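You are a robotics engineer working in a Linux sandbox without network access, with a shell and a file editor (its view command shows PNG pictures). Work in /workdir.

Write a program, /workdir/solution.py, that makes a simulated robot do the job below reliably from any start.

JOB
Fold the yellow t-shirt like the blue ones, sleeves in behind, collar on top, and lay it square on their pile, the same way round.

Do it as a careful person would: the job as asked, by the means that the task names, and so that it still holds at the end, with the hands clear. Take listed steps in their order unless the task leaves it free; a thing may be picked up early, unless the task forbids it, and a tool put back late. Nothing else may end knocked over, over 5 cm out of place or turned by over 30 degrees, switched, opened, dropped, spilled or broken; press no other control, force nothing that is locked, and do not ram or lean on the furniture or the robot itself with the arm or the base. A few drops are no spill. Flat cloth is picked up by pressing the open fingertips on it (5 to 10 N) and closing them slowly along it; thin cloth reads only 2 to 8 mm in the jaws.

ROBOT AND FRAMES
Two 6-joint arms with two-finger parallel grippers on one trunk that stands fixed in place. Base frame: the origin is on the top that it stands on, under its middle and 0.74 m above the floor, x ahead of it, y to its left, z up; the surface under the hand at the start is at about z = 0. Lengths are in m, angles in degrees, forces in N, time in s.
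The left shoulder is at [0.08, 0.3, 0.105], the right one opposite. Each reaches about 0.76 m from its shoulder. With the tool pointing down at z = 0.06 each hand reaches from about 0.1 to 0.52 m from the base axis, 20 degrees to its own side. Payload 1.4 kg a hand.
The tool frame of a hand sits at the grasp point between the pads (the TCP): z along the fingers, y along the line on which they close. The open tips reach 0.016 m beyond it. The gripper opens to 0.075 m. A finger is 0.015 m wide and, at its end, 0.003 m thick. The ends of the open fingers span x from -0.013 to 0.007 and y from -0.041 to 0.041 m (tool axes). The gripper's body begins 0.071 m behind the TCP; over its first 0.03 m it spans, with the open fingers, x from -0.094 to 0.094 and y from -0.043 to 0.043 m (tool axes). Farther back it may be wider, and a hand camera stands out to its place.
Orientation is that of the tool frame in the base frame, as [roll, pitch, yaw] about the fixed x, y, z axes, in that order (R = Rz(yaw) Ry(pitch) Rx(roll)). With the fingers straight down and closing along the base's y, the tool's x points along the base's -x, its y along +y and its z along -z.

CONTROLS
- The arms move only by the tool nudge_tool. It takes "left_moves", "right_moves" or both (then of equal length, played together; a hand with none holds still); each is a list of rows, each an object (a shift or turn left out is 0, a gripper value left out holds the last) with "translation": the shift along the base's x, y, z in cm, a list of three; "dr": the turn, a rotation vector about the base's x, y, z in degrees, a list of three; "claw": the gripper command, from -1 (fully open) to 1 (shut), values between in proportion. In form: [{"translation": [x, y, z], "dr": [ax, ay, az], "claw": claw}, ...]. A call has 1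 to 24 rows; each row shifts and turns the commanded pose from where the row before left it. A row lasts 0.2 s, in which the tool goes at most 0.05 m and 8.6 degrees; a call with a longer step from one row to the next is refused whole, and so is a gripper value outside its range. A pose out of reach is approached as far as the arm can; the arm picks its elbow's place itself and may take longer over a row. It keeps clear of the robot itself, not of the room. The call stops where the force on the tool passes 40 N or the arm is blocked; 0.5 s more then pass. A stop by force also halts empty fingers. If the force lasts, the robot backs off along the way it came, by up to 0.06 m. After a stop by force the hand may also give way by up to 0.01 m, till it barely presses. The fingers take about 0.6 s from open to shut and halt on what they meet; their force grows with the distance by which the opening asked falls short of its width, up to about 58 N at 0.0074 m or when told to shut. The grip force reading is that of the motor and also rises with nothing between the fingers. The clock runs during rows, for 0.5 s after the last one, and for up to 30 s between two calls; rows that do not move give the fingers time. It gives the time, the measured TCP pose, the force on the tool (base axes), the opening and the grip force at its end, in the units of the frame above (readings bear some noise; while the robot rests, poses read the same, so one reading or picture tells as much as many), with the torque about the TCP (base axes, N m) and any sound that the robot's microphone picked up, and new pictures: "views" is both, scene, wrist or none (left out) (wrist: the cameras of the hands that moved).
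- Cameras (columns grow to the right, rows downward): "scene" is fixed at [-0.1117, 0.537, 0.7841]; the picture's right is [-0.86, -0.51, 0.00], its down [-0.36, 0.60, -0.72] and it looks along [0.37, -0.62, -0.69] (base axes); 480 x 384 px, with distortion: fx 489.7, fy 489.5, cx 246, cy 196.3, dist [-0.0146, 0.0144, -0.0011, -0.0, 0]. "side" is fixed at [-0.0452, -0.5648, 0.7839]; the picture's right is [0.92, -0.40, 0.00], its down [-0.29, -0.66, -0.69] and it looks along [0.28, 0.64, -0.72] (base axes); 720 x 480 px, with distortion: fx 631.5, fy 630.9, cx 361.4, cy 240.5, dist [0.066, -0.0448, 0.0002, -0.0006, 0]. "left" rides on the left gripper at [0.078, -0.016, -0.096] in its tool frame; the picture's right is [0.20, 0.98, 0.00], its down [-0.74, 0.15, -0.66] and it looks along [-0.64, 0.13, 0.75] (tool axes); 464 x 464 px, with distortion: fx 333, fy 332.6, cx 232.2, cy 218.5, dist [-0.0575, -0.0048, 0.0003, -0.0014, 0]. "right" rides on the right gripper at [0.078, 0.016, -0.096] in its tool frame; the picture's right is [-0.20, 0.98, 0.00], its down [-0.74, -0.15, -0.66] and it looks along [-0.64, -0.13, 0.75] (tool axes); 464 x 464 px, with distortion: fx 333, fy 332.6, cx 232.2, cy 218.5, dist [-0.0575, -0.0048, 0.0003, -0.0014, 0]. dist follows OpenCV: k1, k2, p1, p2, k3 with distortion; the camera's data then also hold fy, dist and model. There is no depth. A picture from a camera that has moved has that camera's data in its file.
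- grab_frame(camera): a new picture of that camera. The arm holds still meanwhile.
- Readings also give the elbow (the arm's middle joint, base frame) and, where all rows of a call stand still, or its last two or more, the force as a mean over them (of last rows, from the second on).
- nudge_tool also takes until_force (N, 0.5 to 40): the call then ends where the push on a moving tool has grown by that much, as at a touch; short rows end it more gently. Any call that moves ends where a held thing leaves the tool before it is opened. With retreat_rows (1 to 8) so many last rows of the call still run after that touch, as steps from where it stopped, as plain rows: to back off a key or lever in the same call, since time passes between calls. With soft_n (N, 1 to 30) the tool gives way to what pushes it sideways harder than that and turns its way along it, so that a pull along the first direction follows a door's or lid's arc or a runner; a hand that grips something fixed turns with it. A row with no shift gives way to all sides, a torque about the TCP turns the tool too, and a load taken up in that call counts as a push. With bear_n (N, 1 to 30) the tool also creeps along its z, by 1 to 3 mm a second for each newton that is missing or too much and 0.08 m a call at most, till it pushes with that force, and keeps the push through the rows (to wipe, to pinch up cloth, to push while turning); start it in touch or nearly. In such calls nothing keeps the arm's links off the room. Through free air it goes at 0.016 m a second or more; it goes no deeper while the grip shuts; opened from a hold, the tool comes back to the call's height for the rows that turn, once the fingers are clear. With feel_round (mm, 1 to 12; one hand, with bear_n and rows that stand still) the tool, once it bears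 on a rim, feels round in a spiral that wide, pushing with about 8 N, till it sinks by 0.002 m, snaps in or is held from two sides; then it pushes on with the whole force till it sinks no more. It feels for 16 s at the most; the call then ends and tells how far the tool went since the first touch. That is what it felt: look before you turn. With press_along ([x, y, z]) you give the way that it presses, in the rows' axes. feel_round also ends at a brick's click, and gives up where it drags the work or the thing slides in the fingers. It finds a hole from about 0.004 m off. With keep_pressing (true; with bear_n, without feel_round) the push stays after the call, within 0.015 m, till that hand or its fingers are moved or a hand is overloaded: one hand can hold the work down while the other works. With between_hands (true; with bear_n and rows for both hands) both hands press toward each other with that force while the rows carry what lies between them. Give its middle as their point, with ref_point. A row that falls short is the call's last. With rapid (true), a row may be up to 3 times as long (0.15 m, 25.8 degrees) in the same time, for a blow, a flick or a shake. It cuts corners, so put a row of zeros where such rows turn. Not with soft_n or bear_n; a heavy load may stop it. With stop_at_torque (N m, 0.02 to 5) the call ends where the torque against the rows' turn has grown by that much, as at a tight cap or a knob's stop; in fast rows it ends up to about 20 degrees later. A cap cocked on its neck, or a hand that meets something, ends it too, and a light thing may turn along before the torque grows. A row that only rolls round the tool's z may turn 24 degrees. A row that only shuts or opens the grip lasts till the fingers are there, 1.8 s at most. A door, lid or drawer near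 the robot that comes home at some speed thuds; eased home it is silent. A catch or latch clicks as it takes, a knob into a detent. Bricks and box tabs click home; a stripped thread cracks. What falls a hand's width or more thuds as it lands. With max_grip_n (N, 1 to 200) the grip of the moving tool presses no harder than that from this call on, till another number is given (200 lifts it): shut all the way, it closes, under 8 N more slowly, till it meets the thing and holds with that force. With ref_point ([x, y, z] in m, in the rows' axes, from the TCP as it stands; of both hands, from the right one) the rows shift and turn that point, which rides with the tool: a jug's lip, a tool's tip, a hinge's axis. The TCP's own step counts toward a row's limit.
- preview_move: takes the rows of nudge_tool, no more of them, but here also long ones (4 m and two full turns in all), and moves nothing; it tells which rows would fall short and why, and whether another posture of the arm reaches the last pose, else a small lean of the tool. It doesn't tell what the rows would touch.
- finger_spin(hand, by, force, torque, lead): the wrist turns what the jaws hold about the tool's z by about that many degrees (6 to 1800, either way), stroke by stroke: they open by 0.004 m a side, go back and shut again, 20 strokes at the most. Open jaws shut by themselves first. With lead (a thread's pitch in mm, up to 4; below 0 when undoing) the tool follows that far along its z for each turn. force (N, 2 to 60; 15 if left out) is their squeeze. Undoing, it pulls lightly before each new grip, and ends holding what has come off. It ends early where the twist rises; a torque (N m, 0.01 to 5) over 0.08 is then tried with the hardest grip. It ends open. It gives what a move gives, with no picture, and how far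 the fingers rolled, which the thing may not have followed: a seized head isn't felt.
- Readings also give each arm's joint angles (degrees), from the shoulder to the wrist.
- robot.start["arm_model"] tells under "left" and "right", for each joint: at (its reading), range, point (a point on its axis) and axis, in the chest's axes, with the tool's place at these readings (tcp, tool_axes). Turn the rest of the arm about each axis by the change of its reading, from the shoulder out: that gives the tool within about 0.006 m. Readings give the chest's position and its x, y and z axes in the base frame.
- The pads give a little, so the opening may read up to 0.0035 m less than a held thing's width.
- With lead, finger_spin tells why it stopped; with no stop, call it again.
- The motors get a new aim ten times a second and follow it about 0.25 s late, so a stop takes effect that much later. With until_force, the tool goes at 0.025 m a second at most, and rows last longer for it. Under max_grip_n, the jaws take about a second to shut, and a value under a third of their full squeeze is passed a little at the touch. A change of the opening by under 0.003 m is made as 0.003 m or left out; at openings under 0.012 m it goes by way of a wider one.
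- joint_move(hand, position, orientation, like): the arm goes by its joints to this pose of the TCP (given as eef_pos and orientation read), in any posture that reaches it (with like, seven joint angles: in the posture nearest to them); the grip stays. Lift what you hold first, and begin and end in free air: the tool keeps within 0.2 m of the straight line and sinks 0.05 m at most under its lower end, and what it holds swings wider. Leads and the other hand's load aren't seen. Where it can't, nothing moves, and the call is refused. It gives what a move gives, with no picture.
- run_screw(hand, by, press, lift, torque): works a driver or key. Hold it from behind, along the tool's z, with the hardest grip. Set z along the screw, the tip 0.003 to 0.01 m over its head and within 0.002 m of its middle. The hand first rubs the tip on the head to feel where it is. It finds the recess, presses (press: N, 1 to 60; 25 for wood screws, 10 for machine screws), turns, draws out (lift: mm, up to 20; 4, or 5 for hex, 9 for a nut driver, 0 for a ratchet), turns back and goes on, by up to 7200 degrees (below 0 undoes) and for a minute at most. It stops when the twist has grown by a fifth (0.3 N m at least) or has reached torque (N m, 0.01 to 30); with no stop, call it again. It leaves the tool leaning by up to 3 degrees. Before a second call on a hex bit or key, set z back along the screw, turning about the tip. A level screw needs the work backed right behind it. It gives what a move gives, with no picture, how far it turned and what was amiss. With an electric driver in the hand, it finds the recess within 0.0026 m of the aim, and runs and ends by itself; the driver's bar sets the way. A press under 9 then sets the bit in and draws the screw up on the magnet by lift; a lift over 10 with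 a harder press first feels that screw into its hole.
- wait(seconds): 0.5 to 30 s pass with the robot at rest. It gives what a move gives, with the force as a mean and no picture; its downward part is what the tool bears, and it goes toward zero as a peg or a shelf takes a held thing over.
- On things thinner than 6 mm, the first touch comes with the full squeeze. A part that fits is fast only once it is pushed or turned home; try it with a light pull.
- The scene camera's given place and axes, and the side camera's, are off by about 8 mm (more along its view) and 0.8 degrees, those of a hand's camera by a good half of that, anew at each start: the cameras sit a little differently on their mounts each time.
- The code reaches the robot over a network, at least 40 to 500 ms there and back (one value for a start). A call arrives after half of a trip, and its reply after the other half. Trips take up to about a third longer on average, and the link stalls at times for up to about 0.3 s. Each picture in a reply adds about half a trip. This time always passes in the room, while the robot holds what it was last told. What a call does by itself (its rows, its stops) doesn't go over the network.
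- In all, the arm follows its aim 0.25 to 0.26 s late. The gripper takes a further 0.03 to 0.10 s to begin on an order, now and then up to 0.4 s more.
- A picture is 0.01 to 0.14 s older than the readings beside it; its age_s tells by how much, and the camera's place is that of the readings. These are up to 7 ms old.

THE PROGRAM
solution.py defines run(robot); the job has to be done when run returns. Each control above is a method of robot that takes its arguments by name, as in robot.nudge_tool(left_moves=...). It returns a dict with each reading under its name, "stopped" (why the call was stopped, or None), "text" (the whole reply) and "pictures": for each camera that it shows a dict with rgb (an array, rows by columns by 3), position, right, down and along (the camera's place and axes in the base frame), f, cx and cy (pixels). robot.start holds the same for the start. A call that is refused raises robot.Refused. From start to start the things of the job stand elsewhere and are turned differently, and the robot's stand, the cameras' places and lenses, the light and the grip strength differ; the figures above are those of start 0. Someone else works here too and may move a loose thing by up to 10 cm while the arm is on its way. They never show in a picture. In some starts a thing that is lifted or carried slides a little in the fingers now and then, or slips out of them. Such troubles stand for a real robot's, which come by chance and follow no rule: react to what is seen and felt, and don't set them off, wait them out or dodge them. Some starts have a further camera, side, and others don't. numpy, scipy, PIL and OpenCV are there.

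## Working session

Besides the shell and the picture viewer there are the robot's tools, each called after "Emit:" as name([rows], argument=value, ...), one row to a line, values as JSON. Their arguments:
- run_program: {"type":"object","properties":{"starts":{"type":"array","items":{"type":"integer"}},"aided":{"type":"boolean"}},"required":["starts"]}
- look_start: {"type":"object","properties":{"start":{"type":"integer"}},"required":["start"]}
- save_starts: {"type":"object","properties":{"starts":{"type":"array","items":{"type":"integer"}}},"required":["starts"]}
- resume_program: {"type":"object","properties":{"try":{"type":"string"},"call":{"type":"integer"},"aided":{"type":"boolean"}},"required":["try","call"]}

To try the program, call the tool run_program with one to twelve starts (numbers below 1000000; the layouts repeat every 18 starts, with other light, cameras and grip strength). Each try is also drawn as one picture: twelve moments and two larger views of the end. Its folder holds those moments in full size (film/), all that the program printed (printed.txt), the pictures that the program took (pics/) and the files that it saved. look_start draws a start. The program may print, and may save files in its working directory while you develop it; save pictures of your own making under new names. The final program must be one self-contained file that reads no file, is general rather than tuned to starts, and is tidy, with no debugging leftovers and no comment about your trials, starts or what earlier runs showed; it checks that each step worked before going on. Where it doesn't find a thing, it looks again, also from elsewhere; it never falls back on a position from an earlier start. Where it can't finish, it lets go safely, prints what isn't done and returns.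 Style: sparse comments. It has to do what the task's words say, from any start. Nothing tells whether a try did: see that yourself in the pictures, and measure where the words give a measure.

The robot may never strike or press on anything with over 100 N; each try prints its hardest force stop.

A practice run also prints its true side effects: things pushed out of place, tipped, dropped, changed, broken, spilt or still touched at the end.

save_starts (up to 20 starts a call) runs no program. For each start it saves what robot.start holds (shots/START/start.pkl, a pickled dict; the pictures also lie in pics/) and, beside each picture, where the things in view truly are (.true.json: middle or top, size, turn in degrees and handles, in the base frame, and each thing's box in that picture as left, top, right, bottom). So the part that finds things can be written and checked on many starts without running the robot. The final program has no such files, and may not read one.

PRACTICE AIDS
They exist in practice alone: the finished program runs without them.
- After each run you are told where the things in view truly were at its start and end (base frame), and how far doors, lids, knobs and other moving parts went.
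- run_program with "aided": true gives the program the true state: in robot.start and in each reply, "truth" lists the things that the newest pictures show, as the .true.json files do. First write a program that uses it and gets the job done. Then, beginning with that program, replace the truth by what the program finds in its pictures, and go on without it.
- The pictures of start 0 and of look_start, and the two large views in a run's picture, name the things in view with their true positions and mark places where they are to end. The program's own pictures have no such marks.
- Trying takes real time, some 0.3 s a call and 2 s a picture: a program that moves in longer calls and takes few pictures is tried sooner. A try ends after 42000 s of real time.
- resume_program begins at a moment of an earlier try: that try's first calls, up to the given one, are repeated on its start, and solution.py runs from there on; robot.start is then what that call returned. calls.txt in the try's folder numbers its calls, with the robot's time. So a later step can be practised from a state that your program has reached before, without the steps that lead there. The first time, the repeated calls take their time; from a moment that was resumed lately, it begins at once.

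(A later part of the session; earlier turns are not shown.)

View /workdir/v/scene_b.png

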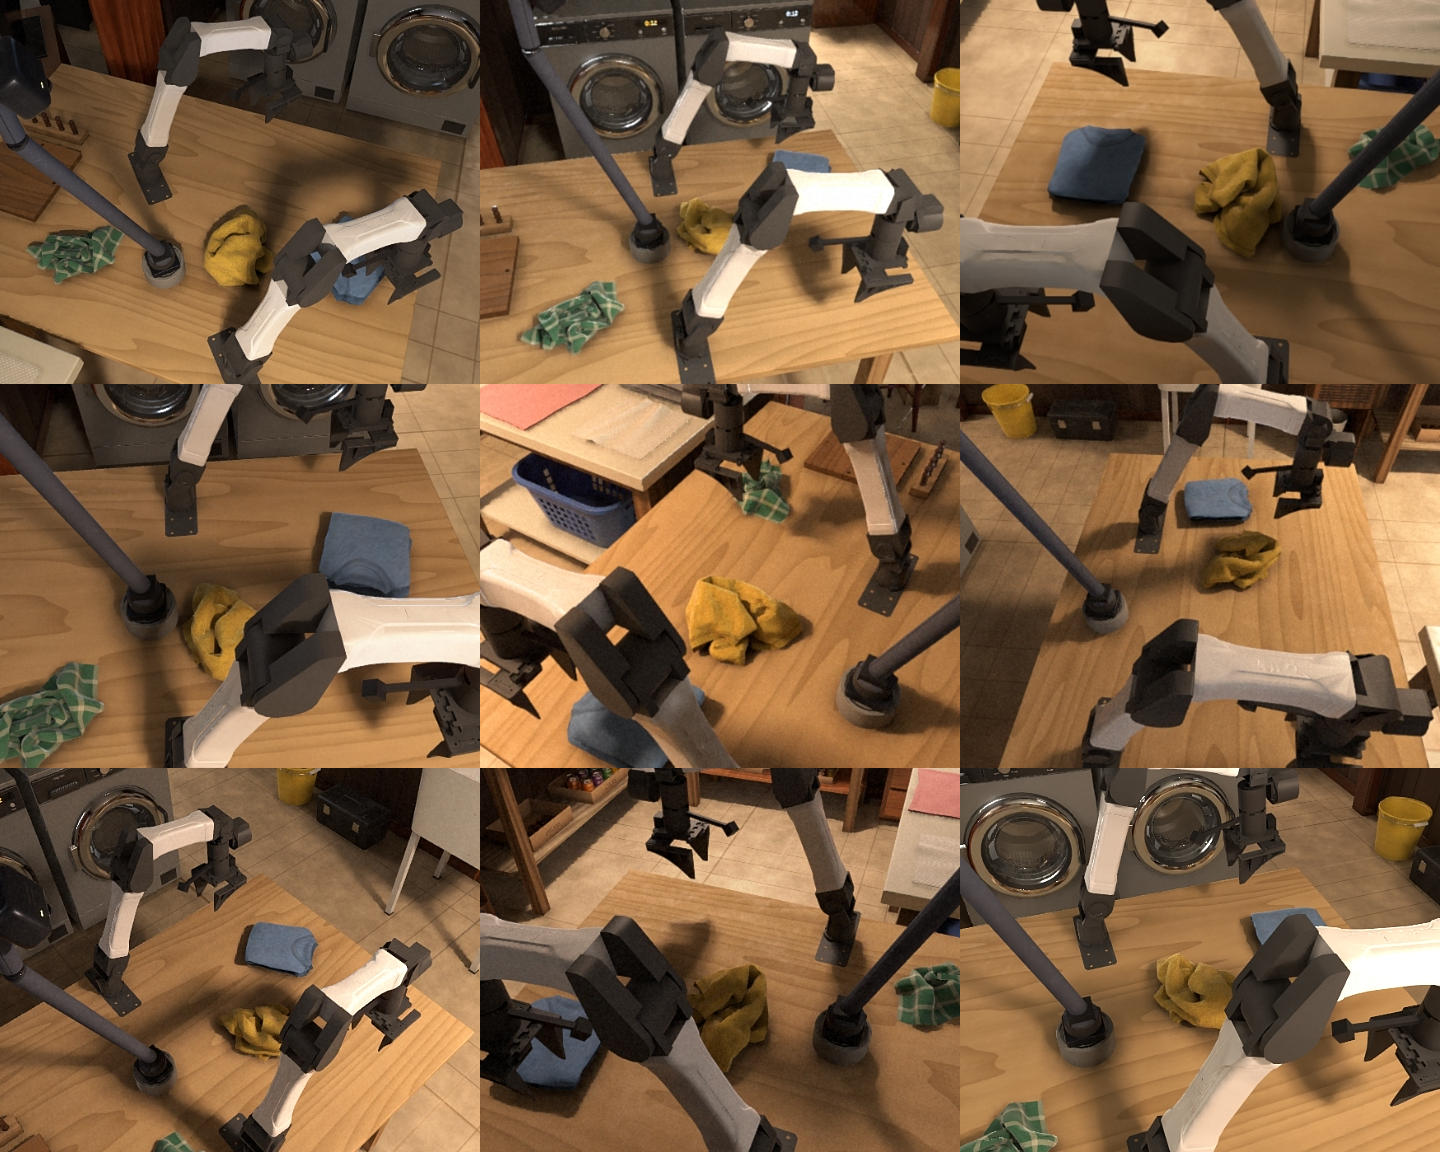

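```bash
cd /workdir; mkdir -p dev; cat > dev/kin.py <<'EOF'
import numpy as np, pickle
from scipy.spatial.transform import Rotation as Rot
s=pickle.load(open('/workdir/shots/0/start.pkl','rb'))
def fk(m,q,chest=np.array([0,0,.105]),full=False):
    R=np.eye(3); t=np.zeros(3); pts=[]
    for i in range(7):
        a=np.array(m['axis'][i]); p=np.array(m['point'][i])
        pts.append(R@p+t+chest)
        if np.linalg.norm(a)<.5: continue
        Ri=Rot.from_rotvec(a/np.linalg.norm(a)*np.radians(q[i]-m['at'][i])).as_matrix()
        t=t+R@(p-Ri@p); R=R@Ri
    P=R@np.array(m['tcp'])+t+chest; T=R@np.array(m['tool_axes']).T
    return (P,T,np.array(pts)) if full else (P,T)
if __name__=='__main__':
    np.set_printoptions(precision=4,suppress=True)
    for h in('left','right'):
        m=s['arm_model'][h]
        for q in ([0,0,0,90,0,90,0],[0,0,0,0,0,90,0],[0,0,0,90,90,90,0],[30,20,0,90,60,100,20]):
            P,T,pts=fk(m,q,full=True); print(h,q,P,'\n',T,'\n',pts)
EOF
python3 dev/kin.py | head -90
```

```text
left [0, 0, 0, 90, 0, 90, 0] [0.5653 0.3    0.3851] 
 [[ 0.0002  0.0001  1.    ]
 [ 0.      1.     -0.0001]
 [-1.      0.0001  0.0002]] 
 [[0.06   0.3    0.0641]
 [0.08   0.3    0.105 ]
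 [0.08   0.3    0.105 ]
 [0.08   0.3    0.369 ]
 [0.325  0.3    0.4291]
 [0.399  0.3    0.4686]
 [0.4343 0.3    0.4291]]
left [0, 0, 0, 0, 0, 90, 0] [0.0638 0.3    0.8543] 
 [[ 1.     -0.     -0.0002]
 [-0.      1.     -0.0001]
 [ 0.0002  0.0001  1.    ]] 
 [[ 0.06    0.3     0.0641]
 [ 0.08    0.3     0.105 ]
 [ 0.08    0.3     0.105 ]
 [ 0.08    0.3     0.369 ]
 [ 0.0199  0.3     0.614 ]
 [-0.0197  0.3     0.688 ]
 [ 0.0199  0.3     0.7234]]
left [0, 0, 0, 90, 90, 90, 0] [0.281  0.3    0.1888] 
 [[-1.      0.0001  0.0002]
 [ 0.      1.     -0.0001]
 [-0.0002 -0.0001 -1.    ]] 
 [[0.06   0.3    0.0641]
 [0.08   0.3    0.105 ]
 [0.08   0.3    0.105 ]
 [0.08   0.3    0.369 ]
 [0.325  0.3    0.4291]
 [0.3645 0.3    0.3551]
 [0.325  0.3    0.3197]]
left [30, 20, 0, 90, 60, 100, 20] [0.3807 0.1311 0.0819] 
 [[-0.9609  0.1465  0.235 ]
 [ 0.1659  0.984   0.0647]
 [-0.2218  0.1012 -0.9699]] 
 [[0.06   0.3    0.0641]
 [0.0773 0.29   0.105 ]
 [0.0773 0.29   0.105 ]
 [0.1555 0.2449 0.3531]
 [0.3727 0.1194 0.3258]
 [0.4175 0.0936 0.2597]
 [0.3921 0.1154 0.2186]]
right [0, 0, 0, 90, 0, 90, 0] [ 0.5653 -0.3     0.385 ] 
 [[ 0.0001 -0.0001  1.    ]
 [-0.0001  1.      0.0001]
 [-1.     -0.0001  0.0001]] 
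 [[ 0.06   -0.3     0.0641]
 [ 0.08   -0.3     0.105 ]
 [ 0.08   -0.3     0.105 ]
 [ 0.08   -0.3     0.369 ]
 [ 0.325  -0.3     0.429 ]
 [ 0.3989 -0.3     0.4685]
 [ 0.4343 -0.3     0.4291]]
right [0, 0, 0, 0, 0, 90, 0] [ 0.0639 -0.3     0.8543] 
 [[ 1.      0.0001 -0.0001]
 [-0.0001  1.      0.0001]
 [ 0.0001 -0.0001  1.    ]] 
 [[ 0.06   -0.3     0.0641]
 [ 0.08   -0.3     0.105 ]
 [ 0.08   -0.3     0.105 ]
 [ 0.08   -0.3     0.369 ]
 [ 0.0199 -0.3     0.614 ]
 [-0.0195 -0.3     0.688 ]
 [ 0.0199 -0.3     0.7233]]
right [0, 0, 0, 90, 90, 90, 0] [ 0.281  -0.3     0.1887] 
 [[-1.     -0.0001  0.0001]
 [-0.0001  1.      0.0001]
 [-0.0001  0.0001 -1.    ]] 
 [[ 0.06   -0.3     0.0641]
 [ 0.08   -0.3     0.105 ]
 [ 0.08   -0.3     0.105 ]
 [ 0.08   -0.3     0.369 ]
 [ 0.325  -0.3     0.429 ]
 [ 0.3644 -0.3     0.3551]
 [ 0.325  -0.3     0.3197]]
right [30, 20, 0, 90, 60, 100, 20] [ 0.3806 -0.1311  0.0818] 
 [[-0.9609 -0.1465  0.235 ]
 [-0.1659  0.984  -0.0648]
 [-0.2217 -0.1012 -0.9699]] 
 [[ 0.06   -0.3     0.0641]
 [ 0.0773 -0.29    0.105 ]
 [ 0.0773 -0.29    0.105 ]
 [ 0.1555 -0.2449  0.3531]
 [ 0.3727 -0.1195  0.3257]
 [ 0.4174 -0.0936  0.2597]
 [ 0.3921 -0.1154  0.2186]]
```

```bash
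cd /workdir; cat > solution.py <<'EOF'
import numpy as np, time, os, sys
from scipy.spatial.transform import Rotation as Rot

def tool(yaw, tilt=0, az=0):
    R = Rot.from_euler('z', yaw, degrees=True) * Rot.from_matrix(np.diag([-1., 1, -1]))
    a = np.radians(az)
    return Rot.from_rotvec(np.radians(tilt) * np.array([np.sin(a), -np.cos(a), 0])) * R

class Arms:
    def __init__(s, robot):
        s.r = robot; s.last = robot.start
        s.cmd = {h: s.pose(h) for h in ('left', 'right')}
    def pose(s, h):
        return np.array(s.last[h + '_eef_pos']), Rot.from_euler('xyz', s.last[h + '_orientation'], degrees=True)
    def go(s, step=.04, claw={}, views='none', **kw):
        tg = {h: kw.pop(h) for h in ('left', 'right') if h in kw}
        n = 1; d = {}
        for h, (p, R) in tg.items():
            p0, R0 = s.cmd[h]
            R = R0 if R is None else R
            d[h] = (np.array(p) - p0, (R * R0.inv()).as_rotvec(degrees=True))
            n = max(n, int(np.ceil(np.linalg.norm(d[h][0]) / step)), int(np.ceil(np.linalg.norm(d[h][1]) / 8)))
            s.cmd[h] = (np.array(p, float), R)
        left = n
        while left:
            k = min(left, 24); left -= k
            a = {h + '_moves': [dict(translation=(dp * 100 / n).tolist(), dr=(dr / n).tolist(), **({'claw': claw[h]} if h in claw else {}))] * k for h, (dp, dr) in d.items()}
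            t = time.time()
            s.last = s.r.nudge_tool(**a, views=views if not left else 'none', **kw)
            print('call', round(time.time() - t, 1), 's clock', s.last['clock'], s.last['stopped'])
        for h in tg:
            p, R = s.pose(h)
            print(h, 'cmd', s.cmd[h][0].round(3), 'err', (p - s.cmd[h][0]).round(4), (R * s.cmd[h][1].inv()).as_rotvec(degrees=True).round(1), s.last[h + '_wrist_force'], s.last[h + '_opening'], s.last[h + '_grip_force'], s.last[h + '_joint angles'])

def run(robot):
    print(os.getcwd(), os.listdir('.'), sys.version, os.cpu_count())
    A = Arms(robot)
    T = {t['name']: t for t in robot.start['truth']}
    print(robot.start['truth'])
    y = np.array(T['yellow t-shirt']['centre']); b = np.array(T['folded blue t-shirt']['centre'])
    A.go(left=([.30, .10, .22], tool(-40, 0)), views='both')
    print(A.last['text'])
    A.go(left=([.30, .10, .22], tool(-40, -25, -40)), views='wrist')
    A.go(left=([.3, .3, .2], tool(0)), right=([.17, -.10, .2], tool(70, -15, 70)), views='both')
    A.go(right=([y[0], y[1], .10], tool(70)), views='wrist')
    A.go(right=([y[0], y[1], .02], tool(70)), step=.02, views='wrist')
    A.go(right=([y[0], y[1], .02], tool(70)), claw={'right': 1}, views='wrist')
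    A.go(right=([.25, 0, .25], tool(60, 30, 60)), views='both')
    A.go(right=([.25, 0, .5], tool(60, 80, 60)), views='both')
    print(A.last['text'])
    print(A.last.get('truth'))
EOF
```

```text
(no output)
```

Emit:
run_program(starts=[0], aided=true)

```text
start 0: the program ran to its end; ended at 14 s after 8 calls; force stops 0; side effects: none; picture: runs/002_start0/film.png
truly, at the start (base frame, m): yellow t-shirt middle [0.173, -0.074, 0.028], its own corners (two of the hem, then the upper outer ends) [[0.151, -0.011, 0.002], [0.215, -0.03, 0.002], [0.258, -0.069, 0.001], [0.149, -0.095, 0.001]], the middle of its top edge [0.242, -0.097, 0.02], 23% lying open; folded blue t-shirt middle [0.388, 0.016, 0.03], turned -156.0 degrees; folded blue t-shirt middle [0.398, 0.014, 0.01], turned -159.0 degrees
truly, at the end (base frame, m): yellow t-shirt middle [0.173, -0.074, 0.028], its own corners (two of the hem, then the upper outer ends) [[0.151, -0.011, 0.002], [0.215, -0.03, 0.002], [0.258, -0.069, 0.001], [0.149, -0.095, 0.001]], the middle of its top edge [0.242, -0.097, 0.02], 23% lying open; folded blue t-shirt middle [0.388, 0.016, 0.03], turned -156.0 degrees; folded blue t-shirt middle [0.398, 0.014, 0.01], turned -159.0 degrees
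-9.7 -2.5] [2.7, -0.7, 1.6] 0.075 0.1 [2.0, 4.0, 0.0, 92.7, 73.7, 88.5, -0.3]
right cmd [ 0.17 -0.1   0.2 ] err [ 0.1388 -0.111  -0.0509] [  5.9  -6.8 -42. ] [3.8, -0.3, 2.3] 0.075 0.0 [21.8, 13.6, 0.0, 85.3, 87.3, 91.9, -5.8]
call 6.4 s clock 5.7 None
right cmd [ 0.173 -0.074  0.1  ] err [ 0.1353 -0.1153 -0.0484] [  8.3   3.2 -41.5] [4.3, 0.9, 1.2] 0.075 0.0 [20.3, 8.8, 0.0, 111.7, 56.4, 81.9, -7.8]
call 4.5 s clock 7.3 None
right cmd [ 0.173 -0.074  0.02 ] err [ 0.1346 -0.1159 -0.0052] [  8.7   2.5 -41.6] [-0.9, 0.8, 32.8] 0.0744 0.1 [20.3, 11.0, 0.0, 118.1, 47.2, 82.0, -7.7]
call 4.2 s clock 8.9 None
right cmd [ 0.173 -0.074  0.02 ] err [ 0.148  -0.1366 -0.0095] [  5.1  -2.8 -41.7] [0.5, -4.4, 29.8] 0.0 44.6 [19.1, 10.8, 0.0, 118.9, 44.9, 87.9, -9.1]
call 5.8 s clock 11.1 None
right cmd [0.25 0.   0.25] err [ 0.1345 -0.1161 -0.0547] [ 18.8  18.8 -32.7] [-3.5, -0.2, -3.3] 0.0 44.6 [17.3, 6.7, 0.0, 87.3, 57.9, 62.7, 4.6]
call 6.7 s clock 13.4 None
right cmd [0.25 0.   0.5 ] err [ 0.1392 -0.1154 -0.0517] [27.4 32.7 -1.6] [3.7, 0.2, 4.7] 0.0 44.1 [4.9, -7.6, 0.0, 82.6, 17.4, 32.3, 39.9]
clock: 13.4
left_eef_pos: [0.3449, 0.2863, 0.1552]
left_orientation: [-178.6, 9.7, 177.7]
left_wrist_force: [2.1, -1.5, 1.4]
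left_torque: [0.07, 0.07, 0.04]
left_opening: 0.075
left_grip_force: 0.0
left_joint angles: [2.0, 3.9, 0.0, 92.8, 73.7, 88.5, -0.3]
left_elbow: [0.098, 0.2988, 0.3681]
right_eef_pos: [0.3892, -0.1154, 0.4483]
right_orientation: [91.9, 48.0, 154.1]
right_wrist_force: [3.7, 0.2, 4.7]
right_torque: [-0.01, 0.03, -0.03]
right_opening: 0.0
right_grip_force: 44.1
right_joint angles: [4.9, -7.6, 0.0, 82.6, 17.4, 32.3, 39.9]
right_elbow: [0.0451, -0.3012, 0.367]
right joints allow a turn about the tool's z of: [70.0, -150.0]
chest position: [0.0002, -0.0, 0.105]
chest axes: [[1.0, 0.0, 0.0], [0.0, 1.0, 0.0], [0.0, 0.0, 1.0]]
[{'name': 'yellow t-shirt', 'centre': [0.173, -0.074, 0.028], 'corners': [[0.148, 0.052, 0.008], [0.095, -0.039, 0.011], [0.14, -0.164, 0.04], [0.272, -0.118, 0.005]], 'top_z': 0.082, 'own_corners': [[0.151, -0.011, 0.002], [0.215, -0.03, 0.002], [0.258, -0.069, 0.001], [0.149, -0.095, 0.001]], 'lies_open': 0.23, 'neck': [0.242, -0.097, 0.02]}, {'name': 'folded blue t-shirt', 'centre': [0.388, 0.016, 0.03], 'size': [0.18, 0.199, 0.02], 'yaw': -156.0, 'tilt': 0, 'foot_top_z': [0.02, 0.041]}, {'name': 'folded blue t-shirt', 'centre': [0.398, 0.014, 0.01], 'size': [0.18, 0.199, 0.02], 'yaw': -159.0, 'tilt': 0, 'foot_top_z': [-0.002, 0.022]}]
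```

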